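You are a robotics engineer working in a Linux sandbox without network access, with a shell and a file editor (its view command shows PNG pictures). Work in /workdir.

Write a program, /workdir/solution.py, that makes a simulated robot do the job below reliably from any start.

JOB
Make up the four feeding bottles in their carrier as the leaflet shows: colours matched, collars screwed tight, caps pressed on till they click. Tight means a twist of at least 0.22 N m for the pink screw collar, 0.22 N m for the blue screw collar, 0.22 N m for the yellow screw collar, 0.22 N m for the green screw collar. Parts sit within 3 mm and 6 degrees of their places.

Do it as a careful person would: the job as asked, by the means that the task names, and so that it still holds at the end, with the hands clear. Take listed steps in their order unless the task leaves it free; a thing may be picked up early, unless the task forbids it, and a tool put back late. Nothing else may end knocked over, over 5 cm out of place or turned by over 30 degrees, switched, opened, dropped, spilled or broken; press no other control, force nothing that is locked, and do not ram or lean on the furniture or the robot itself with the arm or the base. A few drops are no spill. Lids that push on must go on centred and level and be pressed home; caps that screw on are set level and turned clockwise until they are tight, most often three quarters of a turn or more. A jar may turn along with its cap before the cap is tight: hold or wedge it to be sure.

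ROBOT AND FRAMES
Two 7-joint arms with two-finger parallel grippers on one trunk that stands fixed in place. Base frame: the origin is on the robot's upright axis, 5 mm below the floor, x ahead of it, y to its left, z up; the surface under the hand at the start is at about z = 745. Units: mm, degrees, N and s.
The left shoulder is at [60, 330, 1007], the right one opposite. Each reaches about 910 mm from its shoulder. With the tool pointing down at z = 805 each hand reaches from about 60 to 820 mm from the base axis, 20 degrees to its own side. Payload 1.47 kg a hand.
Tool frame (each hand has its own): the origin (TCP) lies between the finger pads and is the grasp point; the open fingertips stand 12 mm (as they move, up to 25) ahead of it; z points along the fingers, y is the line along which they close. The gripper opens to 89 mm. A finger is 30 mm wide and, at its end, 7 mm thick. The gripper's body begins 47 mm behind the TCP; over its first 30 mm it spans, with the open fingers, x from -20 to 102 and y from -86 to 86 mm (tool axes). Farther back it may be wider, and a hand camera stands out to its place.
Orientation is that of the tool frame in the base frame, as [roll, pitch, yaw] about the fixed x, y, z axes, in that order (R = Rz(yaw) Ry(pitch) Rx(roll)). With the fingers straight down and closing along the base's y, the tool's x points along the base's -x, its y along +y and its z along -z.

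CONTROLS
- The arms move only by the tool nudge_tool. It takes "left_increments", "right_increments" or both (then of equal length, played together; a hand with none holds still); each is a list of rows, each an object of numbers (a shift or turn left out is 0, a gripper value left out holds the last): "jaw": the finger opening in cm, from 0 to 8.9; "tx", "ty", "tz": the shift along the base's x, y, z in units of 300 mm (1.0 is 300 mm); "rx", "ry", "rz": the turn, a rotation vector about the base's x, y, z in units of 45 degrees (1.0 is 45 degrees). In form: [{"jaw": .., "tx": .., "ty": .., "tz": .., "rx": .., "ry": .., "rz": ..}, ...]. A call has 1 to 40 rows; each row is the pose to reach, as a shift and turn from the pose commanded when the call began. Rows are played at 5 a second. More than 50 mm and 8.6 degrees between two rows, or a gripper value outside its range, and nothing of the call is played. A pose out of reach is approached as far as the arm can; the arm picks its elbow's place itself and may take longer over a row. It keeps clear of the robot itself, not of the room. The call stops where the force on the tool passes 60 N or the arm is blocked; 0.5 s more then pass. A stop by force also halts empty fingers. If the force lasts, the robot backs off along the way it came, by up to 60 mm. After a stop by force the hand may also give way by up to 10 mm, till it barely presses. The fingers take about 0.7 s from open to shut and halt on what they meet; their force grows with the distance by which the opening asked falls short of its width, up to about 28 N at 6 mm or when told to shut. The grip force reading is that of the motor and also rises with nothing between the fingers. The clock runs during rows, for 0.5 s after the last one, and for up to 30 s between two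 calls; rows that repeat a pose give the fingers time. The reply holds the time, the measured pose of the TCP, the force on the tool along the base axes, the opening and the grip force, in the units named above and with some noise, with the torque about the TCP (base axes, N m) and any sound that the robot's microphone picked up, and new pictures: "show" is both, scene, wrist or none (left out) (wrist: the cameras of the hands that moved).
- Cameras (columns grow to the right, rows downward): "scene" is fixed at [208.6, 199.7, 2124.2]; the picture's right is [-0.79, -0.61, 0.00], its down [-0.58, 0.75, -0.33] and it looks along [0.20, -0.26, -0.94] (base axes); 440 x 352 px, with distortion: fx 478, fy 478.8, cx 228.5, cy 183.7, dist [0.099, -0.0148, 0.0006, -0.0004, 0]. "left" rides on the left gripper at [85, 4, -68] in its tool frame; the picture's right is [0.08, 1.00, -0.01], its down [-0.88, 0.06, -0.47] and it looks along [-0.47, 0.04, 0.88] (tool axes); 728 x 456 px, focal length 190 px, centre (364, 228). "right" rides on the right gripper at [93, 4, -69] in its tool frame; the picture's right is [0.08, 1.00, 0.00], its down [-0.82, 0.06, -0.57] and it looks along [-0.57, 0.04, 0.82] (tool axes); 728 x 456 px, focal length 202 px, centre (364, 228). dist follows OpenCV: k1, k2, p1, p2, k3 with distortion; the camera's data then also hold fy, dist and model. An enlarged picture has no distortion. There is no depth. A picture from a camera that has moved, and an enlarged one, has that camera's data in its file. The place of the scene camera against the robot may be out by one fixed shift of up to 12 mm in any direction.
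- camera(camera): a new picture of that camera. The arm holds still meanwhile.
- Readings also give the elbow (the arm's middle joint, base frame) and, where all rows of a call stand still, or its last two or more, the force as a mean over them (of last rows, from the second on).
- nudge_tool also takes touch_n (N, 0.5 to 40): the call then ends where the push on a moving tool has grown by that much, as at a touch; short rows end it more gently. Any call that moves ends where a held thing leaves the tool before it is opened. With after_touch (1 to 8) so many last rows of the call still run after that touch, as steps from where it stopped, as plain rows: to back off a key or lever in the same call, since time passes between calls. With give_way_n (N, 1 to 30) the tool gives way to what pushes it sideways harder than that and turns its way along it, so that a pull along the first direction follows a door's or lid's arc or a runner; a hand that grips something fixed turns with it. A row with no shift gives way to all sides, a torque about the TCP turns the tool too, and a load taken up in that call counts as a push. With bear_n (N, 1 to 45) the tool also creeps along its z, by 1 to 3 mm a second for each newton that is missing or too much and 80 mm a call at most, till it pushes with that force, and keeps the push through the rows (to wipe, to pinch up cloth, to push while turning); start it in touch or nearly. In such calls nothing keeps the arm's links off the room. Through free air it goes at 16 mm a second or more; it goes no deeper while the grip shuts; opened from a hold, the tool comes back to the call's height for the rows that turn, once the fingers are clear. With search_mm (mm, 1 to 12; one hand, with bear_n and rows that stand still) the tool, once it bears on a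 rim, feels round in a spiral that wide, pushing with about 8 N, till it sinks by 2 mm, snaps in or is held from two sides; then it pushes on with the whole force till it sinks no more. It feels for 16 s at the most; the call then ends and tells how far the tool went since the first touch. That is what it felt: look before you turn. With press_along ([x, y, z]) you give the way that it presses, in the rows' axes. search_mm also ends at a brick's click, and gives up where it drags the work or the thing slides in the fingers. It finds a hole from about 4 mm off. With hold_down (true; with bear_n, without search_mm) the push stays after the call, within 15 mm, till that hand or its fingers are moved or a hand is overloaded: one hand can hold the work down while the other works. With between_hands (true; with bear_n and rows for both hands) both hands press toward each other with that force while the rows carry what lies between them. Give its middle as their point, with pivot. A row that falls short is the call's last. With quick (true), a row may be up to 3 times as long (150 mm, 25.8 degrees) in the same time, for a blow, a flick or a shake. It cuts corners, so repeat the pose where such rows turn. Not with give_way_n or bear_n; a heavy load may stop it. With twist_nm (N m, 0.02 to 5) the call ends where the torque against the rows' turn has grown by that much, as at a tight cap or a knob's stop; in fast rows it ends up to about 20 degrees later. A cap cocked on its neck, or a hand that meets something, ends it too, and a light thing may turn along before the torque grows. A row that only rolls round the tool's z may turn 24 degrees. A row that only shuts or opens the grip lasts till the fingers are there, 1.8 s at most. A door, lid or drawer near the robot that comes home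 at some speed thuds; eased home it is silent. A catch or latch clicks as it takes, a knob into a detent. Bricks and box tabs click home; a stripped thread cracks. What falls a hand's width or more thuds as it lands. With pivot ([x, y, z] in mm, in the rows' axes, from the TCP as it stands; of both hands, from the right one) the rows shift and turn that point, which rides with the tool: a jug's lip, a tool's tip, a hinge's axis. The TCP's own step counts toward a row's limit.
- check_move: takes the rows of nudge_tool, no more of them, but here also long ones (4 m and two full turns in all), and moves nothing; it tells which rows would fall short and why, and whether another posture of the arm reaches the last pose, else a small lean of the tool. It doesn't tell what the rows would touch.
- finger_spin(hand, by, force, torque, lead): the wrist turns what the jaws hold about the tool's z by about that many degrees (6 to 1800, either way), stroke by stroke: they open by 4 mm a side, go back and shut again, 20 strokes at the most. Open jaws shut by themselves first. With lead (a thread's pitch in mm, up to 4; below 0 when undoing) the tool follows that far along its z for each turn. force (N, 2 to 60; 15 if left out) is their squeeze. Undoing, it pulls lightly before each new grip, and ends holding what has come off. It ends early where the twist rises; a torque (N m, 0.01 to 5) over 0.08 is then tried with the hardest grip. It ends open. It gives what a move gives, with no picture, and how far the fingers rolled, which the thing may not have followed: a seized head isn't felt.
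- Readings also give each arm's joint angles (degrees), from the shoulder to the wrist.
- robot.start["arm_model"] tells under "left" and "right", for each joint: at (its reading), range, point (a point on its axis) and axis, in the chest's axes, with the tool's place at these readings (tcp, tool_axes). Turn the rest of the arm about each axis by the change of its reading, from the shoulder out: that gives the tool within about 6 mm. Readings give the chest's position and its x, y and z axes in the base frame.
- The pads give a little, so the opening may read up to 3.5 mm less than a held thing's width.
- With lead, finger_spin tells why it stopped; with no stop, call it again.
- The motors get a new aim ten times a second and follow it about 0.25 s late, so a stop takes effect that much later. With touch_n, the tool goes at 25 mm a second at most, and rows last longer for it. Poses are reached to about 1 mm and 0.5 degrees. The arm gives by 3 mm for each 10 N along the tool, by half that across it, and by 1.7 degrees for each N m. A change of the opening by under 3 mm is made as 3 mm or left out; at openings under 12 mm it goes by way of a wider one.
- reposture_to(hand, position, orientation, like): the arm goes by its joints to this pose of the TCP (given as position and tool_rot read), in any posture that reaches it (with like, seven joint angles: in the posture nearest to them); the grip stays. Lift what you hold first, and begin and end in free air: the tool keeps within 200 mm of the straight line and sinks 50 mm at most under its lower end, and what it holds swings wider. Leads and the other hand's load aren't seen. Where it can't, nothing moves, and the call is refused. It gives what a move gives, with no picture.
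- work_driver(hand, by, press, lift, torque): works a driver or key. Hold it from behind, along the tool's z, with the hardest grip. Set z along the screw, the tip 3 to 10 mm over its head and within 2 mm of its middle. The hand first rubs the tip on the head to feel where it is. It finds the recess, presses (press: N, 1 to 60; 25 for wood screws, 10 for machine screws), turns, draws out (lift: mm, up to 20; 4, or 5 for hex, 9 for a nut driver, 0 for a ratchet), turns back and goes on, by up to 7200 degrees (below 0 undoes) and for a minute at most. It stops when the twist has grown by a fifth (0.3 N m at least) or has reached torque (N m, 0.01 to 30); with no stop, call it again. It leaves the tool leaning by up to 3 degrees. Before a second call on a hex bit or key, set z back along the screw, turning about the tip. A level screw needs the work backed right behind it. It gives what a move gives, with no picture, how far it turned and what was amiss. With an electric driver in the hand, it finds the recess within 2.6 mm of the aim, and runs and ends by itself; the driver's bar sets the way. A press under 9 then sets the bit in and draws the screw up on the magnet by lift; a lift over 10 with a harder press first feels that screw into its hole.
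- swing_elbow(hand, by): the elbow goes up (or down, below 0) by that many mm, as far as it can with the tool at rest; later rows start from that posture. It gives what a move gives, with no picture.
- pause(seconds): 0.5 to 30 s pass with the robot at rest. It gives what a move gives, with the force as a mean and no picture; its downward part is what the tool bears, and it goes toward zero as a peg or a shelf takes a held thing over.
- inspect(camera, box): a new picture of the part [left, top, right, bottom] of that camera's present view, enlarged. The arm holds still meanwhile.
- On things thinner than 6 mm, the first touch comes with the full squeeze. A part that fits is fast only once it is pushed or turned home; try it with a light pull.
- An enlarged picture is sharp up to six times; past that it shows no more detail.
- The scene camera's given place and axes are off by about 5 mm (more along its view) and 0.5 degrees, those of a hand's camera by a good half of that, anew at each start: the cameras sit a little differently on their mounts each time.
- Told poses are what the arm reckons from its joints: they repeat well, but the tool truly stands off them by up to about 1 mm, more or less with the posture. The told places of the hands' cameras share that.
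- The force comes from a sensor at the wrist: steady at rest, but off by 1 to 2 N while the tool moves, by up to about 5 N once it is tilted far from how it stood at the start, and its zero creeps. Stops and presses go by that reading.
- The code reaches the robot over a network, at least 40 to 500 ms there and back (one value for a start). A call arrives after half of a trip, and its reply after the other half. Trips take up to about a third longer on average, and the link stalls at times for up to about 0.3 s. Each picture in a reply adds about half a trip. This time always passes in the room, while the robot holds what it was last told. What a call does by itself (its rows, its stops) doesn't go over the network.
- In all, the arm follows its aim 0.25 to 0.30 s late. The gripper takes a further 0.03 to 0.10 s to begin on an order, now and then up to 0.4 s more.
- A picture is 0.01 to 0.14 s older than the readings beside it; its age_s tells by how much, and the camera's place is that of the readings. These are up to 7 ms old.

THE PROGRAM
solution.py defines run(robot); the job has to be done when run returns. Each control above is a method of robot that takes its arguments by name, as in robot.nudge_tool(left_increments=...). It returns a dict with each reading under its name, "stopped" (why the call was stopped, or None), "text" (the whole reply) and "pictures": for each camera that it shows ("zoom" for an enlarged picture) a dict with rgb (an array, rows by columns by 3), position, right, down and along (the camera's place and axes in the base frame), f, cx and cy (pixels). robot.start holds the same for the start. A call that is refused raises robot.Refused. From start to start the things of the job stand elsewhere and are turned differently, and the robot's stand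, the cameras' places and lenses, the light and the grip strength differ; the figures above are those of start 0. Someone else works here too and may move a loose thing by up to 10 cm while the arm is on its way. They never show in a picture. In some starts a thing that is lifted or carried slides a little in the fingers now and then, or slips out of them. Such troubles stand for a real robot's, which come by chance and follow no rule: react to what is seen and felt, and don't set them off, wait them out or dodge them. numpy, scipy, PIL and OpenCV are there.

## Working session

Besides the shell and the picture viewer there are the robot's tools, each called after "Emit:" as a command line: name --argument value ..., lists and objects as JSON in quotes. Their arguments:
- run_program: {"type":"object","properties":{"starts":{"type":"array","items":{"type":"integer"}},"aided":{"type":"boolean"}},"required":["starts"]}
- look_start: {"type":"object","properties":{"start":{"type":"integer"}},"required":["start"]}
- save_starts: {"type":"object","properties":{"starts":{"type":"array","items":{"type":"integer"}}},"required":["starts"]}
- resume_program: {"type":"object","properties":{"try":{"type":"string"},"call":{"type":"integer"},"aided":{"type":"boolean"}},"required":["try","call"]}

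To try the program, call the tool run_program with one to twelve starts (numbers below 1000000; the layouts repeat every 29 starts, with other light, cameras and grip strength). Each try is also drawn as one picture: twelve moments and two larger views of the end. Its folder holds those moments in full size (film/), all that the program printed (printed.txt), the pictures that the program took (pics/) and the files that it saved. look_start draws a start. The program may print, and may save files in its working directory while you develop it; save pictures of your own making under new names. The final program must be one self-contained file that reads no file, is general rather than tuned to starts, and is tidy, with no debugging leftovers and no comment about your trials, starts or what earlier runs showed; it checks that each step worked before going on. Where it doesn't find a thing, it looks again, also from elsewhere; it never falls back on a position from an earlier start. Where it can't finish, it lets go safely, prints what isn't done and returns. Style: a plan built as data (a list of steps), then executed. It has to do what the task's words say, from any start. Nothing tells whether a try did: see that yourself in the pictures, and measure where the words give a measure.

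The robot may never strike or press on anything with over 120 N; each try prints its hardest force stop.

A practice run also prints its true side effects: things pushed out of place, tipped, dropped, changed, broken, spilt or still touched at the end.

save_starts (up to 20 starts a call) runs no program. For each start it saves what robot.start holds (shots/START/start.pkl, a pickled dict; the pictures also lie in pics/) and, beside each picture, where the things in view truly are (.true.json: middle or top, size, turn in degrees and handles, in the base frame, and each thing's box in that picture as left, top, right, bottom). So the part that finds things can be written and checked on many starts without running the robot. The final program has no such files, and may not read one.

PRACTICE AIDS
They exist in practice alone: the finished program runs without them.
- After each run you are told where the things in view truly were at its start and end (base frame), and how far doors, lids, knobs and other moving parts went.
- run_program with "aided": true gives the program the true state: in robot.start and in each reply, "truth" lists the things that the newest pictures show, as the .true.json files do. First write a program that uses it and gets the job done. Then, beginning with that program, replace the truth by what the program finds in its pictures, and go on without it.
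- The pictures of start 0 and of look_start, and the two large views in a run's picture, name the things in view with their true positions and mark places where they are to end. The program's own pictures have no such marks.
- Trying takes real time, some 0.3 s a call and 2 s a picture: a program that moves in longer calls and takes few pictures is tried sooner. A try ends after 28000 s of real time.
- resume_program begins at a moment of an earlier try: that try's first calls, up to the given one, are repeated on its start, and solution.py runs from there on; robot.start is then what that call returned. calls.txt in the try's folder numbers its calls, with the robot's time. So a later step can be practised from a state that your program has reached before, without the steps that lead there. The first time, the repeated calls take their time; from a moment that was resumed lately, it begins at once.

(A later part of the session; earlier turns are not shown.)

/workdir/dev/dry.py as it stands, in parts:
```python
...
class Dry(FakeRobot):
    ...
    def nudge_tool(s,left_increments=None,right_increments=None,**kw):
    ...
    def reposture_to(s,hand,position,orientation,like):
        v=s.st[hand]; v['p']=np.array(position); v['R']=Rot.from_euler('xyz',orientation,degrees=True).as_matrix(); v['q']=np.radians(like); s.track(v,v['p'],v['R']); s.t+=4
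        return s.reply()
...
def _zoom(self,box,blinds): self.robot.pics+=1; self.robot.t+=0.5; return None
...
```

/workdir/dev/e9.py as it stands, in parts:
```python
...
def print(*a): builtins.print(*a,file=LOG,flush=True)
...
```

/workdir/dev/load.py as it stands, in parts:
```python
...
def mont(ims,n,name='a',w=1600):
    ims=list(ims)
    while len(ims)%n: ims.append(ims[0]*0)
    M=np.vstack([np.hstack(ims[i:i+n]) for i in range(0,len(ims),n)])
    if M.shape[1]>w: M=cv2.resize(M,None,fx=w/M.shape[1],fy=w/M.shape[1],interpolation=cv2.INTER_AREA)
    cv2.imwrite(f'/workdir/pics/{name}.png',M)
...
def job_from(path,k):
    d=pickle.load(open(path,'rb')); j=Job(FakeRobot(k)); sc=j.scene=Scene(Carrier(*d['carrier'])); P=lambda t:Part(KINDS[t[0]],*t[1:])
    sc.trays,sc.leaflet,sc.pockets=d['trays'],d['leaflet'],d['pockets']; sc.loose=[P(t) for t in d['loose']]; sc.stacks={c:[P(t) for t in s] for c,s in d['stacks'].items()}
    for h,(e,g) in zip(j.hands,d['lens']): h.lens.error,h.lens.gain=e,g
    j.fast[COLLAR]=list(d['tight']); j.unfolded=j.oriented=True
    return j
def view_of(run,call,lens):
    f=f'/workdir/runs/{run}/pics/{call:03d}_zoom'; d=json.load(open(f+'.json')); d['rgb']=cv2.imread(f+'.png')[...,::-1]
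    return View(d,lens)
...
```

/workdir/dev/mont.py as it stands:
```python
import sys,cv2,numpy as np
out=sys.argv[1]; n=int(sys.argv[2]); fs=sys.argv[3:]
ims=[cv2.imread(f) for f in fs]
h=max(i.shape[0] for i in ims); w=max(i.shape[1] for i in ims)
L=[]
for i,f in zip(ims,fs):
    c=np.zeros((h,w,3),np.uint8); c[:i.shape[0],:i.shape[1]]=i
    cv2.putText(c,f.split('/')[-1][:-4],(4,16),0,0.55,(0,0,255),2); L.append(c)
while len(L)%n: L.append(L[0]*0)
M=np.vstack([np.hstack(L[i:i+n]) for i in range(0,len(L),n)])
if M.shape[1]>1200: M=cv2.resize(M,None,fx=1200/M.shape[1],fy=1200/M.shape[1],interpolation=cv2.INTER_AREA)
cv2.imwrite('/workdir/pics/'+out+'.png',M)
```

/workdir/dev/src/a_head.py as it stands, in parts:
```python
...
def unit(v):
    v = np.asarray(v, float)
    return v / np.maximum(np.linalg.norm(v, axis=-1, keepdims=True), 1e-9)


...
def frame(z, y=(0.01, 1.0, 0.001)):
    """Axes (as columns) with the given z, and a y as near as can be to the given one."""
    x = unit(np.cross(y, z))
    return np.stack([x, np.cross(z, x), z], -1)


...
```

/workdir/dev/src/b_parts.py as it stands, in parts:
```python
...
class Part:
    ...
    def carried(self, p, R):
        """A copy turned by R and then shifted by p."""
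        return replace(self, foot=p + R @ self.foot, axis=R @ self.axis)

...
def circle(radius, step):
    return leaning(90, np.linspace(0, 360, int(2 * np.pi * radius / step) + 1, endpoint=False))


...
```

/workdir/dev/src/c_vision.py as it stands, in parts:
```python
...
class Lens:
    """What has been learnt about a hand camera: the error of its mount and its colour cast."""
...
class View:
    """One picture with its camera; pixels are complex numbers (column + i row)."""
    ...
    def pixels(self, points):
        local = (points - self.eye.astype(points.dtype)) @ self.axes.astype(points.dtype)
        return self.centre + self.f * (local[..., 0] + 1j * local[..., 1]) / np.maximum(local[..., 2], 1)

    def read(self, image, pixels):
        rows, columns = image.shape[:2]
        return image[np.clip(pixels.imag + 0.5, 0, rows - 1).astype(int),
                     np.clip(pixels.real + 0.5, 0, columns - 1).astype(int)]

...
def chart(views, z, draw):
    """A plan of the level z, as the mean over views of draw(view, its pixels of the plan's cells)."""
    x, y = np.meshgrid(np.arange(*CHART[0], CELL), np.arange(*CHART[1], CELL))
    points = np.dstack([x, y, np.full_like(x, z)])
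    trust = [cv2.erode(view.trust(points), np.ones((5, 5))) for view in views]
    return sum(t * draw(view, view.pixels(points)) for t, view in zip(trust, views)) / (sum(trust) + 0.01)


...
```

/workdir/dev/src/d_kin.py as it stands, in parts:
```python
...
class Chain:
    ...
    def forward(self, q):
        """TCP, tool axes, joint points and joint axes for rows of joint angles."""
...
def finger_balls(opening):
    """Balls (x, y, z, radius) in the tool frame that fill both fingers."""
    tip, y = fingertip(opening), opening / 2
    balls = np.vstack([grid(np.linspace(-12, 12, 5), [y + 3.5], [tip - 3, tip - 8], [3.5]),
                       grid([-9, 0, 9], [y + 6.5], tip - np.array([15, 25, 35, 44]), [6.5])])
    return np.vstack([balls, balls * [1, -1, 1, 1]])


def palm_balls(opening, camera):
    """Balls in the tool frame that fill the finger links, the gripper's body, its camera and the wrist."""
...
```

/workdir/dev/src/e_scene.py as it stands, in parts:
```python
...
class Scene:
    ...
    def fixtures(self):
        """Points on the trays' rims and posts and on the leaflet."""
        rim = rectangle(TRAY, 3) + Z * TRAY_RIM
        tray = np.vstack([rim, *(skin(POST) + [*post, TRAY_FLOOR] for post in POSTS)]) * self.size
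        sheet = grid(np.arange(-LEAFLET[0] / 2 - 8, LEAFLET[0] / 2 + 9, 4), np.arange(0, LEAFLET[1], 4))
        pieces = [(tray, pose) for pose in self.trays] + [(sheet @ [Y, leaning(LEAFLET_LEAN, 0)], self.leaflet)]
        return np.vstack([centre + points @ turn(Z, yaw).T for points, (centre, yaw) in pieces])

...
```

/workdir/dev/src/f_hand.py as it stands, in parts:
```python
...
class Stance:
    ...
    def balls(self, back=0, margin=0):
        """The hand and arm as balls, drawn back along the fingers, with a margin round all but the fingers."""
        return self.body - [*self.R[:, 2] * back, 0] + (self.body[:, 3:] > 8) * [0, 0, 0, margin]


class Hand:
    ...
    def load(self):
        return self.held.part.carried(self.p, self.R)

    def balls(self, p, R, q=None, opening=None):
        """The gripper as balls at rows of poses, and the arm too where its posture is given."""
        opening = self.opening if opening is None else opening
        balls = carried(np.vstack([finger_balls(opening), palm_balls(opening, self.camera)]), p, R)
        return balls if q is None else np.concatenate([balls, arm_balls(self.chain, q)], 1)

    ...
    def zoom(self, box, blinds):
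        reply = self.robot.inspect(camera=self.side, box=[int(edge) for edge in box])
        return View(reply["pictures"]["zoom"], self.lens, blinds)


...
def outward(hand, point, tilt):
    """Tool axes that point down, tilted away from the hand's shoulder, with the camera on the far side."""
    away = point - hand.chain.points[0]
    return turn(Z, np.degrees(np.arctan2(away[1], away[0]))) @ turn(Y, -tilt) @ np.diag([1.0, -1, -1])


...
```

```bash
cd /workdir && python3 dev/mont.py a 3 runs/021_start32/pics/*zoom.png; grep -n "TROUBLE\|STEP\|stock collar\|stock.*cap\|thud\|left the" runs/020_start33/log.txt | cut -c1-130 | awk '$2<200 || $2>950' | head -60
```

```text
1:   0.0 STEP 0 unfold the arms 0 cpu 0
4:  12.4 STEP 1 find the carrier and the parts 0 cpu 0
14: 139.5 stock cap None [ 502.7 -425.   770.7] tilt 0 match 0.71
17: 139.5 stock collar blue [498.5 331.5 758.4] tilt 0 match 0.67
18: 139.5 stock cap None [ 530.1 -319.8  770.9] tilt 0 match 0.67
20: 139.5 stock collar yellow [ 503.9 -256.1  761.1] tilt 0 match 0.64
21: 139.5 stock collar pink [ 409.6 -304.4  760.7] tilt 0 match 0.60
24: 139.5 stock cap None [572.1 297.7 768.2] tilt 0 match 0.59
27: 139.5 stock collar green [436.2 300.7 762.3] tilt 0 match 0.55
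28: 139.5 stock cap None [498.7 179.5 768.3] tilt 0 match 0.54
35: 139.5 STEP 2 have the carrier within reach 0 cpu 72
36: 139.5 STEP 3 stand the bottles in their pockets 0 cpu 78
47: 195.0 STEP 4 stand the bottles in their pockets 0 cpu 80
271:1000.5 STEP 21 screw on the collars 0 cpu 129
272:1000.5 TROUBLE screw on the collars no collar was found that a hand can take
278:1051.7 stock cap None [ 502.7 -425.4  770.8] tilt 0 match 0.70
279:1051.7 stock collar blue [498.3 331.3 758.5] tilt 0 match 0.68
280:1051.7 stock cap None [ 530.  -320.4  770.7] tilt 0 match 0.65
281:1051.7 stock cap None [572.3 297.4 768.7] tilt 0 match 0.57
282:1051.7 stock cap None [498.1 180.3 769.6] tilt 0 match 0.57
284:1051.7 STEP 22 screw on the collars 1 cpu 142
285:1051.7 TROUBLE screw on the collars no collar was found that a hand can take
291:1109.4 stock cap None [ 502.9 -425.   770.6] tilt 0 match 0.71
292:1109.4 stock cap None [ 530.1 -320.2  770.8] tilt 0 match 0.70
293:1109.4 stock collar blue [498.4 331.6 758.6] tilt 0 match 0.67
294:1109.4 stock cap None [572.3 297.7 768.4] tilt 0 match 0.59
295:1109.4 stock cap None [498.8 179.6 768.3] tilt 0 match 0.58
297:1109.4 STEP 23 screw on the collars 2 cpu 156
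298:1109.4 TROUBLE screw on the collars no collar was found that a hand can take
304:1170.2 stock cap None [ 502.9 -425.7  770.3] tilt 0 match 0.69
305:1170.2 stock collar blue [498.1 331.6 758.7] tilt 0 match 0.65
306:1170.2 stock cap None [ 530.4 -320.5  770.8] tilt 0 match 0.65
307:1170.2 stock cap None [572.4 298.  768.5] tilt 0 match 0.60
308:1170.2 stock cap None [498.5 181.  769.8] tilt 0 match 0.55
310:1170.2 STEP 24 screw on the collars 3 cpu 169
311:1170.2 TROUBLE screw on the collars no collar was found that a hand can take
317:1228.8 stock cap None [ 502.9 -425.2  770.8] tilt 0 match 0.71
318:1228.8 stock collar blue [498.4 331.8 758.9] tilt 0 match 0.69
319:1228.8 stock cap None [ 530.2 -320.2  771. ] tilt 0 match 0.67
320:1228.8 stock cap None [572.2 297.6 768.4] tilt 0 match 0.59
321:1228.8 stock cap None [498.6 179.8 768.5] tilt 0 match 0.58
323:1228.8 STEP 25 screw on the collars 4 cpu 181
357:1295.8 STEP 26 screw on the collars 0 cpu 184
388:1428.5 STEP 27 press on the caps 0 cpu 185
400:1457.9 STEP 28 press on the caps 0 cpu 189
413:1474.5 STEP 29 press on the caps 0 cpu 190
424:1505.2 STEP 30 press on the caps 0 cpu 193
437:1521.9 STEP 31 press on the caps 0 cpu 194
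449:1555.2 STEP 32 press on the caps 0 cpu 197
462:1571.4 STEP 33 press on the caps 0 cpu 197
474:1597.6 STEP 34 press on the caps 0 cpu 200
```

View /workdir/pics/a.png

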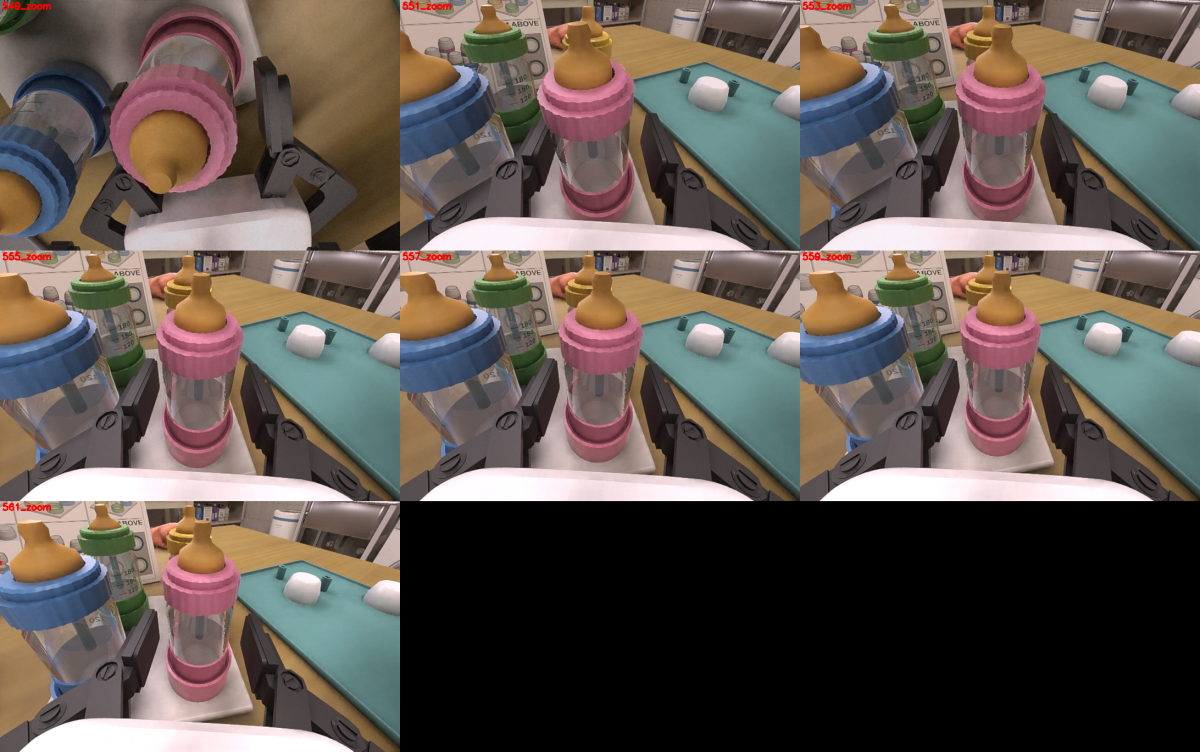

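```bash
cd /workdir && cat dev/src/e_scene.py
```

```text
# ---------------------------------------------------------------- the work place

def own_colour(kind, pocket):
    """The colour of the part of a kind that belongs in a pocket."""
    return {TUBE: "teal", TEAT: "latex", CAP: None}.get(kind, pocket)


def rectangle(sides, step):
    return along_line(np.array([(1, 1, 0), (-1, 1, 0), (-1, -1, 0), (1, -1, 0), (1, 1, 0)]) * [*sides, 0] / 2, step)


def within(points, centre, yaw, sides):
    return (np.abs((points[..., :2] - centre[:2]) @ turn(Z, yaw)[:2, :2]) < np.divide(sides, 2)).all(-1)


def overlap(a, b):
    """Whether two sightings claim the same room."""
    room = 22 if TUBE in (a.kind, b.kind) else 30
    return min(length(a.middle - b.middle), length(a.at(a.kind.core[1]) - b.at(b.kind.core[1]))) < room


def sits(part, seat):
    """Whether a part is level and down on its seat, or so near it that screwing or pressing does the rest."""
    off = part.at(part.kind.core[1]) - seat.at(part.kind.core[1])
    proud, tilt = {COLLAR: (9, 12), CAP: (5.5, 6)}.get(part.kind, (3, 5))
    return length(off[:2]) < 10 and off[2] < proud and part.tilt < tilt


class Scene:
    """Everything known about the table top."""

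    def __init__(self, carrier):
        self.carrier, self.table, self.size = carrier, carrier.centre[2], carrier.size
        self.trays, self.leaflet, self.pockets = [], None, {}
        self.loose, self.doubted = [], []
        self.stacks = {colour: [] for colour in COLOURS}

    def ring(self, colour):
        return replace(self.carrier.rings()[self.pockets[colour]], colour=colour)

    def seat(self, kind, colour):
        """A part as it is to sit in the pocket of a colour."""
        base = self.ring(colour).foot
        if self.stacks[colour]:
            base[:2] = self.stacks[colour][0].foot[:2]
        return Part(kind, base + Z * SEATS[kind] * self.size, Z, self.size, own_colour(kind, colour))

    def stacked(self, but=None):
        return [part for colour, stack in self.stacks.items() if colour != but for part in stack]

    def move_carrier(self, carrier):
        carrier = replace(carrier, yaw=(carrier.yaw - self.carrier.yaw + 45) % 90 - 45 + self.carrier.yaw,
                          centre=np.r_[carrier.centre[:2], self.table], size=self.size)
        shifts = [new.foot - old.foot for new, old in zip(carrier.rings(), self.carrier.rings())]
        self.stacks = {colour: [part.moved(shifts[self.pockets[colour]]) for part in stack]
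                       for colour, stack in self.stacks.items()}
        self.carrier = carrier

    def on_tray(self, points, margin=0):
        return np.any([within(points, *tray, np.multiply(TRAY, self.size) + 2 * margin) for tray in self.trays], 0)

    def on_carrier(self, points):
        return within(points, self.carrier.centre, self.carrier.yaw, np.multiply(CARRIER, self.size))

    def floor(self, points):
        return self.table + self.size * np.maximum(TRAY_FLOOR * self.on_tray(points), PLATE * self.on_carrier(points))

    def fixtures(self):
        """Points on the trays' rims and posts and on the leaflet."""
        rim = rectangle(TRAY, 3) + Z * TRAY_RIM
        tray = np.vstack([rim, *(skin(POST) + [*post, TRAY_FLOOR] for post in POSTS)]) * self.size
        sheet = grid(np.arange(-LEAFLET[0] / 2 - 8, LEAFLET[0] / 2 + 9, 4), np.arange(0, LEAFLET[1], 4))
        pieces = [(tray, pose) for pose in self.trays] + [(sheet @ [Y, leaning(LEAFLET_LEAN, 0)], self.leaflet)]
        return np.vstack([centre + points @ turn(Z, yaw).T for points, (centre, yaw) in pieces])

    def obstacles(self, but=()):
        parts = [part for part in self.loose + self.stacked() + self.carrier.rings()
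                 if not any(part.kind is own.kind and overlap(part, own) for own in but)]
        return cKDTree(np.vstack([self.fixtures(), *(part.cloud() for part in parts)]), compact_nodes=False,
                       balanced_tree=False)

    def find_fixtures(self, views):
        """Find the trays by their rims, and the leaflet's foot as a pale strip behind the coloured table."""
        def draw_paper(view, pixels):
            return np.clip((0.2 - view.read(view.hsv()[1], pixels)) / 0.05, -1, 1)

        cells = np.dstack(np.meshgrid(np.arange(*CHART[0], CELL), np.arange(*CHART[1], CELL)))
        edges = chart(views, self.table + TRAY_RIM * self.size, draw_edges)
        rim = rectangle(TRAY, CELL)[:, :2] * self.size
        found = [stamp_on(edges, rim[1:], -unit(np.diff(rim, axis=0)).dot([1, 1j]) ** 2, np.arange(-50, 50, 1.0),
                          side * (cells[..., 1] - self.carrier.centre[1]) > 60) for side in (1, -1)]
        strip = grid(np.arange(3, 20, CELL), np.arange(-LEAFLET[0] / 2, LEAFLET[0] / 2, CELL))
        beside = grid(np.arange(3, 30, CELL), LEAFLET[0] / 2 + np.arange(6, 90, CELL)) @ [[1, 0.6], [0, 1]]
        points = np.vstack([strip, strip * [-1, 1], beside, beside * [1, -1]])
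        self.trays = [(np.r_[place, self.table], yaw) for _, place, yaw in found]
        _, place, yaw = stamp_on(chart(views, self.table, draw_paper), points,
                                 np.where(np.arange(len(points)) < len(strip), 1.5, -1.0), np.arange(-45, 45, 1.0),
                                 ~self.on_tray(cells, 10))
        self.leaflet = np.r_[place, self.table], yaw

    def name_pockets(self, views):
        rings = np.array([core_points(RING, self.size, ring.foot, Z) for ring in self.carrier.rings()])
        shares = [colour_share(views, [view.likeness(colour) for view in views], rings).mean(1) for colour in COLOURS]
        self.pockets = dict(zip(COLOURS, linear_sum_assignment(shares, maximize=True)[1]))

    def sightings(self, views, kind, colour, count):
        """Fitted sightings of a kind of part; lying poses are tried unless enough stand plainly upright."""
        spots = grid(np.arange(200, 1020, 2.5), np.arange(-720, 720, 2.5), [0])
        spots[:, 2] = self.floor(spots)
        spots = spots[sum(view.trust(spots) for view in views) > 0.15]
        found = []
        for tilts in ((0,), kind.tilts):
            for guess in search(views, kind, self.size, colour, spots, tilts, 2 * count + 3):
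                near = sorted(views, key=lambda view: -view.trust(guess.middle))[:3]
                part = refit(near, guess, (2, 2, 2 if guess.tilt else 0.5), 5 if guess.tilt or kind is TUBE else 0.01)
                doubts = sum(p.kind is kind and overlap(p, part) and angle(p.axis, part.axis) < 25 for p in self.doubted)
                if not any(overlap(part, other) for other in self.stacked()):
                    found.append(replace(part, match=np.sqrt(part.match * max(guess.match, 0)) - 0.1 * doubts))
            if sum(part.match > (0.4 if kind is BOTTLE else 0.48) for part in found) >= count:
                break
        return found

    def perched(self, views):
        """Add to the stacks what is seen to sit on them, and return what is seen to sit on them badly."""
        found = []
        for colour, stack in self.stacks.items():
            if 0 < len(stack) < len(SEATS):
                seat = self.seat(list(SEATS)[len(stack)], colour)
                near = sorted(views, key=lambda view: -view.trust(seat.middle))[:2]
                part = plainer(*(refit(near, seat, *spread, self.stacked()) for spread in (((2, 2, 1), 1), ((4, 4, 5), 8))))
                if shows(near, part, 0.7):
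                    if sits(part, seat):
                        stack.append(seat)
                    else:
                        found.append(part)
        return found

    def take_stock(self, views, kinds):
        """Find the parts of these kinds that are not known to be in place."""
        found = self.perched(views)
        wanted = Counter((kind, own_colour(kind, colour)) for kind in kinds for colour, stack in self.stacks.items()
                         if kind not in [part.kind for part in stack])
        found += [part for (kind, colour), count in wanted.items() for part in self.sightings(views, kind, colour, count)]
        self.loose = []
        for part in sorted(found, key=lambda part: -part.match):
            if part.match > 0.25 and wanted[part.kind, part.colour] and not any(overlap(part, p) for p in self.loose):
                wanted[part.kind, part.colour] -= 1
                self.loose.append(part)
        for part in self.loose:  #dev
            log("stock", part.kind.name, part.colour, part.middle, "tilt %.0f match %.2f" % (part.tilt, part.match))  #dev
        log("missing", [(k[0].name, k[1], n) for k, n in wanted.items() if n])  #dev
```

```bash
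cd /workdir && cat > dev/trays.py <<'E'
exec(open('/workdir/dev/load.py').read())
def survey_views(run,j):
    N=sorted(int(f.split('/')[-1].split('_')[0]) for f in glob.glob(f'/workdir/runs/{run}/pics/*_zoom.png'))[:8]; V=[]
    for n in N:
        f=f'/workdir/runs/{run}/pics/{n:03d}_zoom'; d=json.load(open(f+'.json')); d['rgb']=cv2.imread(f+'.png')[...,::-1]
        h=j.hands[int(d['position'][1]<0)]; R=outward(h,h.chain.points[0]+X,25); p=np.array(d['position'])-R@[90,4,-68.]
        V.append(View(d,h.lens,carried(np.vstack([finger_balls(89),palm_balls(89,np.array([90,4,-68.]))]),p[None],R[None])[0]))
    return V
def plan_pic(V,sc):
    im=np.dstack([chart(V,sc.table+8,lambda v,px:v.read(v.rgb[...,c],px)) for c in (2,1,0)]).clip(0,255).astype(np.uint8).copy()
    P=sc.fixtures(); P=P[P[:,2]<sc.table+14]
    for x,y in ((P[:,:2]-[CHART[0][0],CHART[1][0]])/CELL).round().astype(int)[::2]:
        if 0<=y<im.shape[0] and 0<=x<im.shape[1]: im[y,x]=(0,0,255)
    return im[20:-20,30:]
if sys.argv[0].endswith('trays.py'):
    ims=[]
    for run in sys.argv[1:]:
        j=job_from(sorted(glob.glob(f'runs/{run}/s*.pkl'))[0],0); V=survey_views(run,j); ims.append(plan_pic(V,j.scene)); print(run,j.scene.carrier.yaw,j.scene.trays)
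    mont(ims,6,w=1900)
E
python3 dev/trays.py 020_start33 020_start32 020_start34 020_start35 020_start52 020_start57
```

```text
020_start33 21.347271178226606 [(array([543.  , 246.  , 746.56]), np.float64(-5.0)), (array([ 522.  , -348.  ,  746.56]), np.float64(3.0))]
020_start32 -19.80398610277557 [(array([486.  , 390.  , 741.72]), np.float64(-5.0)), (array([ 492.  , -186.  ,  741.72]), np.float64(-3.0))]
020_start34 8.965329204094802 [(array([495.  , 423.  , 747.62]), np.float64(-1.0)), (array([ 534.  , -147.  ,  747.62]), np.float64(3.0))]
020_start35 5.4511987230065815 [(array([531.  , 318.  , 739.17]), np.float64(4.0)), (array([ 552.  , -213.  ,  739.17]), np.float64(12.0))]
020_start52 24.406573907327733 [(array([615. , 417. , 744.5]), np.float64(9.0)), (array([ 711. , -195. ,  744.5]), np.float64(33.0))]
020_start57 -26.04386712423246 [(array([648. , 339. , 747.6]), np.float64(-13.0)), (array([ 678. , -237. ,  747.6]), np.float64(-11.0))]
```

View /workdir/pics/a.png

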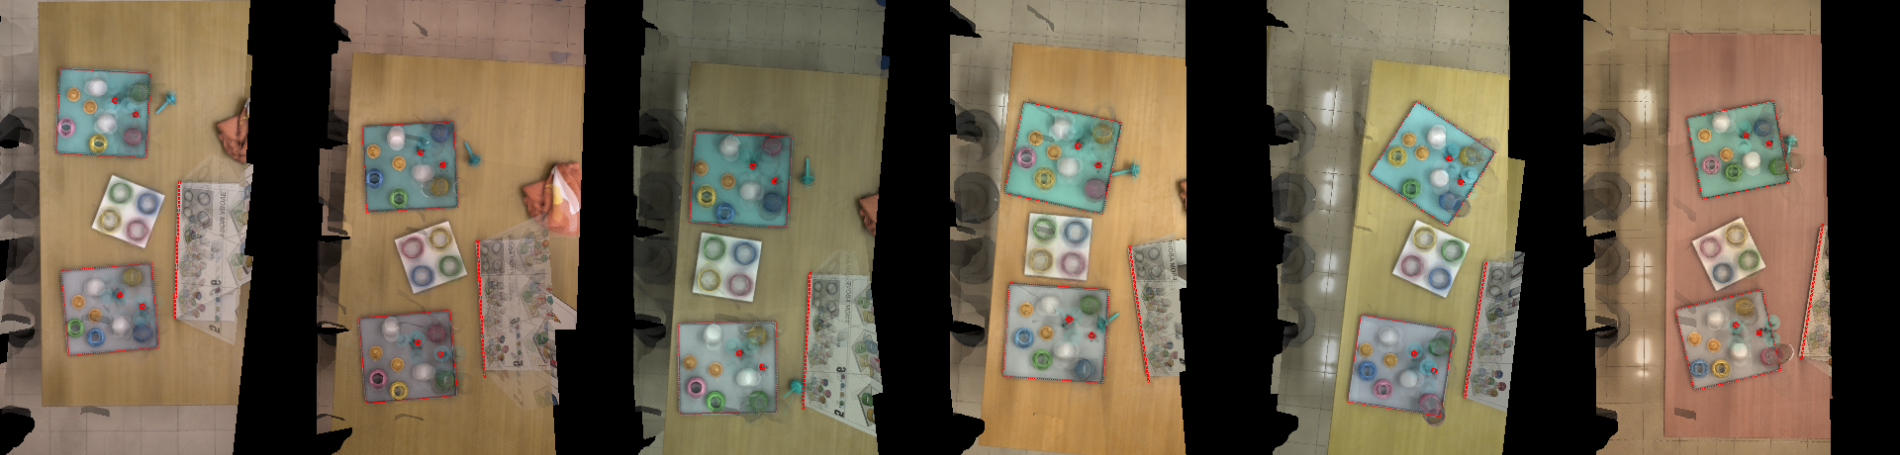

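```bash
cd /workdir && grep -h calibrated runs/0{19,20}_*/log.txt | cut -c1-120; sed -n '4,12p' runs/020_start33/log.txt | cut -c1-200; grep -A1 "choice" runs/020_start33/log.txt | grep -v "^--" | awk '/choice/{printf "%s ", (/left/?"L":"R")} /shows/{print}' | cut -c1-100; grep "placed\|again \[" runs/020_start33/log.txt | cut -c1-100
```

```text
 119.2 calibrated right [-0.2  2.3 -2.6 -0.2  0.  -0. ] [596.9 -92.2 745.2] -16.86 1.062 755.90
 139.6 calibrated left [ 0.2  1.6  1.9 -0.1  0.2 -0. ] [597.7 -91.6 746.2] -17.19 1.064 756.82
 130.9 calibrated right [ 1.9  0.8 -2.  -0.1  0.1  0.1] [492.9 118.6 747.3] 9.16 1.027 757.60
 152.7 calibrated left [-2.1 -1.7  0.5 -0.2 -0.   0. ] [492.9 118.4 747.9] 8.95 1.025 758.10
 123.9 calibrated right [-3.3  0.8  1.1  0.1 -0.2 -0. ] [609.   -0.8 735.6] 11.27 1.031 745.90
 144.6 calibrated left [-4.2 -0.2  3.2  0.1 -0.2 -0.1] [609.1  -1.4 735.8] 10.73 1.032 746.10
 119.1 calibrated right [ 1.7  0.1 -1.2 -0.   0.1 -0.1] [634.6 103.1 747.1] -0.97 1.055 757.69
 139.1 calibrated left [ 0.3 -0.  -0.7  0.  -0.3 -0.2] [634.5 102.4 747.9] -0.69 1.056 758.50
 121.5 calibrated right [ 0.8 -1.  -0.9  0.  -0.1 -0.1] [708.1  91.9 744.5] 24.37 0.989 754.42
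 143.0 calibrated left [-0.8 -1.6  1.6  0.1 -0.1 -0. ] [707.1  94.  744.5] 24.45 0.993 754.39
 132.5 calibrated right [-0.1 -1.4 -2.1  0.3  0.3  0.1] [649.4  80.  747.3] -26.06 0.935 756.62
 155.7 calibrated left [ 2.1  2.8  0.3 -0.4 -0.2 -0.1] [650.5  78.6 747.7] -26.00 0.934 757.10
 112.4 calibrated right [ 2.7  2.6 -0.7  0.4  0.1 -0. ] [555.3  87.7 741.9] -19.56 0.965 751.60
 133.5 calibrated left [ 5.5  2.9 -0.2 -0.2 -0.2 -0.2] [555.   87.6 741.5] -19.80 0.966 751.20
 116.1 calibrated right [7.  0.3 3.7 0.1 0.4 0.1] [597.9 -50.2 746.2] 21.39 0.960 755.80
 136.4 calibrated left [-0.3  0.5 -3.  -0.2 -0.1 -0.1] [597.7 -50.9 746.9] 21.35 0.948 756.40
 127.7 calibrated right [ 1.4  0.7 -2.4 -0.1  0.2  0.1] [493.  118.7 747.3] 9.13 1.028 757.60
 149.4 calibrated left [-2.1 -1.4  0.3 -0.2 -0.1  0. ] [493.  118.6 748. ] 8.97 1.025 758.20
 119.0 calibrated right [ 0.4 -0.4  3.   0.   0.   0. ] [537.   56.  739.3] 5.30 1.059 749.80
 139.2 calibrated left [ 3.8  0.8 -4.   0.4 -0.1 -0.1] [536.   56.4 739.1] 5.45 1.055 749.70
 113.1 calibrated right [ 0.3 -1.3 -0.6 -0.   0.  -0. ] [707.9  91.9 744.4] 24.34 0.988 754.32
 134.8 calibrated left [-0.9 -1.5  1.   0.1  0.   0. ] [707.1  93.9 744.6] 24.41 0.995 754.49
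 128.1 calibrated right [ 0.8 -0.8 -2.6  0.4  0.1  0. ] [649.4  80.  747.3] -26.01 0.938 756.69
 150.9 calibrated left [ 1.4  3.  -0.2 -0.4 -0.1 -0. ] [650.3  78.4 747.9] -26.04 0.935 757.30
  12.4 STEP 1 find the carrier and the parts 0 cpu 0
  84.5 stock bottle yellow [612.9 147.4 798.4] tilt 0 match 0.44
  84.5 stock bottle blue [638.9 319.2 798.5] tilt 0 match 0.40
  84.5 stock bottle pink [ 611.3 -276.3  800.5] tilt 0 match 0.38
  84.5 stock bottle green [ 634.6 -412.4  800.3] tilt 0 match 0.36
  84.5 missing []
 114.1    short right [597.9 -50.2 765.4] [598.4 -50.4 780.6] 0.14
 116.1 calibrated right [7.  0.3 3.7 0.1 0.4 0.1] [597.9 -50.2 746.2] 21.39 0.960 755.80
 134.4    short left [597.9 -50.2 765.4] [598.1 -50.8 781.2] 0.37
L  173.3 shows bottle blue [637.4 318.7 750.2] tilt 0.2 match 0.60 colour 0.50
R  204.8 shows bottle pink [ 611.  -276.8  751.1] tilt 0.2 match 0.66 colour 0.32
R  232.6 shows bottle green [ 634.1 -412.7  751.2] tilt 0.1 match 0.63 colour 0.32
L  265.0 shows bottle yellow [610.7 147.2 749.9] tilt 0.1 match 0.61 colour 0.63
R  302.9 shows tube teal [ 684.7 -350.6  751. ] tilt 74.8 match 0.91 colour 0.95
R  339.9 shows tube teal [ 567.9 -381.4  750.7] tilt 0.1 match 0.73 colour 0.98
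L  371.5 shows tube teal [638.  253.8 750. ] tilt 0.4 match 0.67 colour 0.97
L  397.1 shows tube teal [553.2 198.9 750. ] tilt 0.5 match 0.66 colour 0.97
R  427.1 shows teat latex [ 432.3 -405.   750.6] tilt 0.1 match 0.83 colour 0.93
L  457.1 shows teat latex [446.1 223.6 748.4] tilt 0.3 match 0.82 colour 0.95
R  487.9 shows teat latex [ 482.5 -367.5  750.5] tilt 0.1 match 0.80 colour 0.93
L  518.9 shows teat latex [497.4 265.1 749.9] tilt 0.3 match 0.72 colour 0.93
R  547.2 shows collar pink [ 410.  -304.7  751.1] tilt 0.3 match 0.73 colour 0.63
L  702.1 shows collar green [436.5 301.8 749.7] tilt 0.1 match 0.74 colour 0.70
R  854.2 shows collar yellow [ 504.2 -256.2  750.9] tilt 0.3 match 0.75 colour 0.95
R 1239.8 shows collar blue [498.  331.5 750.9] tilt 0.0 match 0.64 colour 0.91
R 1437.1 shows cap None [ 530.8 -320.4  751.1] tilt 0.4 match 0.79 colour 0.90
L 1483.8 shows cap None [572.2 297.6 750.4] tilt 0.1 match 0.75 colour 0.90
R 1533.8 shows cap None [499.1 180.6 752.3] tilt 0.1 match 0.78 colour 0.93
R 1575.9 shows cap None [ 503.3 -425.7  753. ] tilt 0.1 match 0.86 colour 0.90
 190.6 placed bottle left -0.6 [ 0.3  0.3 -0.6] [-0.2 -0.3 -0.8]
 224.0 placed bottle left 0.4 [0.3 0.1 0.4] [ 0.2 -0.4  1.6]
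 251.9 placed bottle left 0.8 [0.9 0.4 0.8] [ 0.  -0.1  1.8]
 283.6 placed bottle left -0.5 [ 0.2 -0.  -0.5] [-0.3  0.3 -0.6]
 324.5 placed tube left 1.0 [-0.4  0.1  1. ] [ 0.9 -1.4 -0.1]
 356.0 placed tube left -0.1 [ 0.4 -0.  -0.1] [-0.5 -0.4  1.1]
 387.8 placed tube left -0.3 [-0.2  0.4 -0.3] [-0.3 -0.1 -0.3]
 413.4 placed tube left -0.5 [ 0.   0.2 -0.5] [-0.3  0.3 -0.2]
 443.2 placed teat left -0.0 [-0.4  0.2 -0. ] [-0.4  0.2  0.4]
 472.5 placed teat left 6.3 [ 0.7 -0.1  6.3] [-0.3  0.1 -0.4]
 474.9    again [0. 0. 0.] left -0.6
 505.3 placed teat left 0.3 [0.4 0.3 0.3] [ 0.1 -0.1  2.1]
 534.1 placed teat left -0.9 [ 0.1  0.3 -0.9] [-0.3  0.1 -0.5]
 564.9 placed collar left 2.7 [0.5 0.3 2.7] [ 0.4 -0.2 -0.1]
 719.5 placed collar left 0.6 [ 0.2 -0.   0.6] [ 0.2 -0.2  2. ]
 875.9 placed collar left 2.3 [ 0.  -0.1  2.3] [ 0.2 -0.4 -0.3]
1261.3 placed collar left 4.7 [ 0.3 -0.2  4.7] [ 1.7 -1.8 -0.5]
1264.1    again [0. 0. 0.] left 4.6
1266.7    again [0.9 0.  0. ] left 4.9
1269.4    again [0.  0.9 0. ] left 4.7
1272.2    again [-0.9  0.   0. ] left 4.7
1275.0    again [-0.  -0.9  0. ] left 4.7
1277.6    again [1.9 0.  0. ] left 4.4
1280.5    again [1.  1.6 0. ] left 4.8
1283.1    again [-0.9  1.6  0. ] left 5.0
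1285.8    again [-1.9  0.   0. ] left 4.7
1288.5    again [-1.  -1.6  0. ] left 4.7
1291.2    again [ 1.  -1.6  0. ] left 4.6
1453.5 placed cap left 1.5 [-0.1  0.3  1.5] [ 1.1 -0.6  0.3]
1500.8 placed cap left -0.6 [-0.   0.2 -0.6] [-0.4 -0.3  0.2]
1550.8 placed cap left 2.1 [1.  0.1 2.1] [ 0.9 -0.6  0. ]
1593.2 placed cap left 1.6 [0.4 0.4 1.6] [ 0.3 -0.6  0.5]
```

```bash
cd /workdir && cat > /tmp/arm.py <<'E'
exec(open('/workdir/dev/load.py').read())
j=job_from('runs/020_start32/s16.pkl',0); L,Rr=j.hands
for h in j.hands:
    _,_,P,A=h.chain.forward(np.zeros((1,7))); print(P[0],A[0],sep='\n')
q=np.radians([[-9.8,58.9,7.9,83.2,71.6,92.1,-141.6]]); p,R,P,A=L.chain.forward(q); print(p,P[0],A[0],j.scene.table,sep='\n')
E
python3 /tmp/arm.py; ls shots | tr '\n' ' '; cat shots/0/pics/000_scene.json | head -c 600
```

```text
[[  59.8   330.12 1007.1 ]
 [  59.8   330.12 1007.1 ]
 [  59.82  330.16 1300.1 ]
 [ 112.3   330.07 1300.09]
 [  34.76  330.11 1642.54]
 [  34.76  330.11 1642.54]
 [ -41.35  330.11 1739.53]]
[[ 0.  0. -1.]
 [-0.  1.  0.]
 [ 0. -0. -1.]
 [-0.  1.  0.]
 [ 0.  0. -1.]
 [-0.  1.  0.]
 [ 0.  0. -1.]]
[[  60.   -329.88 1007.1 ]
 [  60.   -329.88 1007.1 ]
 [  60.02 -329.92 1300.1 ]
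 [ 112.52 -329.84 1300.09]
 [  35.02 -329.86 1642.64]
 [  35.02 -329.86 1642.64]
 [ -40.95 -329.96 1739.63]]
[[ 0.  0.  1.]
 [-0.  1.  0.]
 [ 0.  0.  1.]
 [-0.  1. -0.]
 [-0.  0.  1.]
 [-0.  1. -0.]
 [ 0.  0.  1.]]
[[612.52 123.75 821.31]]
[[  59.8   330.12 1007.1 ]
 [  59.8   330.12 1007.1 ]
 [ 307.03  372.91 1158.43]
 [ 334.71  370.28 1113.92]
 [ 608.44  371.51  894.02]
 [ 608.44  371.51  894.02]
 [ 638.61  271.05  829.24]]
[[ 0.    0.   -1.  ]
 [-0.17  0.99  0.  ]
 [-0.84 -0.15 -0.52]
 [-0.1   0.99 -0.12]
 [-0.62  0.03  0.78]
 [-0.77  0.17 -0.62]
 [ 0.17  0.98  0.05]]
741.7201610546301
0 1 10 11 12 13 14 15 16 17 18 19 2 20 21 22 23 24 25 26 27 28 3 4 5 6 7 8 9 {"position": [208.6, 199.7, 2124.2], "right": [-0.792, -0.6105, 0.0], "down": [-0.5763, 0.7477, -0.33], "along": [0.2015, -0.2613, -0.944], "f": 478.0, "cx": 228.5, "cy": 183.7, "fy": 478.8, "dist": [0.099, -0.0148, 0.0006, -0.0004, 0], "model": "radial", "age_s": 0.079}
```

```bash
cd /workdir && awk '$2>570 && $2<590' runs/020_start32/calls.txt; cat > solution.py <<'E'
import numpy as np
def run(robot):
    def show(r): print(*[(k,r[k]) for k in r if k.endswith(('position','rot','angles','elbow'))],r['stopped'])
    show(robot.pause(seconds=1))
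    robot.inspect(camera='scene',box=[40,100,240,300])
    robot.nudge_tool(right_increments=[dict(tz=0.1*k) for k in range(1,4)])
    from scipy.spatial.transform import Rotation as Rot
    for p in ([560,-120,1010],[330,40,930]):
        z=np.array([600,370,830.])-p; z/=np.linalg.norm(z); y=np.cross(z,[0,0,1.]); y/=np.linalg.norm(y); R=np.c_[np.cross(y,z),y,z]
        try: show(robot.reposture_to(hand='right',position=p,orientation=Rot.from_matrix(R).as_euler('xyz',degrees=True).tolist()))
        except Exception as e: print(e)
        robot.inspect(camera='right',box=[244,20,484,220])
E
```

```text
247 571.5 s nudge_tool
248 571.6 s inspect
249 577.1 s nudge_tool
250 578.3 s nudge_tool
251 579.1 s nudge_tool
252 584.8 s nudge_tool
253 586.5 s nudge_tool
```

Emit:
resume_program --try "020_start32" --call 505

```text
start 32: the program ran to its end; ended at 1225 s after 7 calls; force stops 0; side effects: fb cap0 is still touched; picture: runs/022_start32/film.png
truly, at the start (base frame, mm): bottle carrier middle [555.0, 88.0, 759.0], turned 70.0 degrees; pink feeding bottle middle [572.0, 320.0, 799.0], turned -135.0 degrees; vent tube middle [599.0, 386.0, 782.0], turned 156.0 degrees; latex teat middle [453.0, 414.0, 764.0], turned 112.0 degrees; blue feeding bottle middle [582.0, -287.0, 799.0], turned 28.0 degrees; vent tube middle [496.0, 350.0, 782.0], turned 23.0 degrees; latex teat middle [388.0, 378.0, 764.0], turned -91.0 degrees; yellow feeding bottle middle [582.0, -126.0, 799.0], turned -135.0 degrees; vent tube middle [676.0, -227.0, 755.0], turned 166.0 degrees; latex teat middle [458.0, -197.0, 764.0], turned 18.0 degrees; green feeding bottle middle [600.0, 460.0, 799.0], turned -51.0 degrees; vent tube middle [516.0, -243.0, 782.0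], turned 57.0 degrees; latex teat middle [381.0, -233.0, 764.0], turned 98.0 degrees; pink screw collar middle [395.0, 454.0, 757.0], turned -146.0 degrees; teat cap middle [533.0, 435.0, 765.0], turned 161.0 degrees; blue screw collar middle [385.0, -150.0, 757.0], turned -23.0 degrees
truly, at the end (base frame, mm): bottle carrier middle [556.0, 87.0, 759.0], turned 71.0 degrees; pink feeding bottle middle [467.0, -129.0, 772.0], turned 151.0 degrees; vent tube middle [582.0, 29.0, 834.0], turned 115.0 degrees; latex teat middle [583.0, 29.0, 878.0], turned 79.0 degrees; blue feeding bottle middle [529.0, 142.0, 804.0], turned 67.0 degrees; vent tube middle [529.0, 142.0, 834.0], turned 3.0 degrees; latex teat middle [431.0, -193.0, 771.0], turned -28.0 degrees; yellow feeding bottle middle [583.0, 29.0, 804.0], turned -115.0 degrees; vent tube middle [613.0, 113.0, 834.0], turned 173.0 degrees; latex teat middle [613.0, 113.0, 878.0], turned 45.0 degrees; green feeding bottle middle [613.0, 113.0, 804.0], turned -71.0 degrees; vent tube middle [453.0, -155.0, 771.0], turned 152.0 degrees; latex teat middle [529.0, 143.0, 878.0], turned 87.0 degrees; pink screw collar middle [441.0, -176.0, 772.0], turned 152.0 degrees; teat cap middle [533.0, 436.0, 765.0], turned 161.0 degrees; blue screw collar middle [529.0, 142.0, 858.0], turned -134.0 degrees
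('left_position', [611.9, 122.8, 837.5]) ('left_tool_rot', [178.6, -87.0, -98.5]) ('left_joint angles', [-53.5, 102.9, 80.7, 89.8, -11.5, 61.4, -98.6]) ('left_elbow', [270.9, 527.1, 933.0]) ('right_position', [359.9, -540.1, 1027.2]) ('right_tool_rot', [179.7, -10.1, -35.2]) ('right_joint angles', [-49.0, -30.9, 11.7, 137.7, 7.0, 62.7, -5.8]) ('right_elbow', [-2.1, -243.1, 1285.1]) ('chest position', [-0.1, -0.0, 1007.0]) None
('left_position', [611.9, 122.9, 837.5]) ('left_tool_rot', [178.6, -87.0, -98.6]) ('left_joint angles', [-53.5, 102.9, 80.7, 89.8, -11.5, 61.4, -98.7]) ('left_elbow', [270.9, 527.1, 933.0]) ('right_position', [560.2, -119.8, 1009.5]) ('right_tool_rot', [179.9, -70.2, 85.4]) ('right_joint angles', [-14.1, 10.6, 14.9, 118.1, 75.0, 72.2, -125.2]) ('right_elbow', [164.0, -342.0, 1286.0]) ('chest position', [-0.1, -0.0, 1007.0]) None
('left_position', [611.9, 122.8, 837.4]) ('left_tool_rot', [178.4, -87.0, -98.3]) ('left_joint angles', [-53.5, 102.9, 80.7, 89.8, -11.5, 61.4, -98.6]) ('left_elbow', [270.9, 527.1, 933.0]) ('right_position', [330.2, 40.3, 930.0]) ('right_tool_rot', [-179.6, -76.6, 50.3]) ('right_joint angles', [-57.9, -50.7, 110.6, 164.5, -1.6, -79.9, 47.9]) ('right_elbow', [-25.1, -101.9, 1178.1]) ('chest position', [-0.1, -0.0, 1007.0]) None
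```

```bash
cd /workdir && cat > /tmp/arm.py <<'E'
exec(open('/workdir/dev/load.py').read())
j=job_from('runs/020_start32/s16.pkl',0); L,Rr=j.hands
q=np.radians([[-53.5, 102.9, 80.7, 89.8, -11.5, 61.4, -98.6]]); p,R,P,A=L.chain.forward(q); print(P[0]); B=L.balls(p,R,q,64)[0]; B=B[B[:,3]>25]; ims=[]
for f in sorted(glob.glob('runs/022_start32/pics/*zoom.png'))[-3:]:
    v=view_of('022_start32',int(f.split('/')[-1].split('_')[0]),Lens()); im=np.uint8(v.rgb)[...,::-1].copy()
    for *c,r in B:
        rim=v.pixels(c+circle(1,0.2)*r@frame(unit(c-v.eye)).T); cv2.polylines(im,[np.int32(np.c_[rim.real,rim.imag])],True,(0,0,255))
    ims.append(cv2.resize(im,(600,520)))
mont(ims,3,w=1800)
E
python3 /tmp/arm.py
```

```text
[[  59.8   330.12 1007.1 ]
 [  59.8   330.12 1007.1 ]
 [ 229.61  559.76  941.67]
 [ 270.14  527.44  933.5 ]
 [ 579.92  378.42  861.98]
 [ 579.92  378.42  861.98]
 [ 637.49  270.68  845.34]]
```

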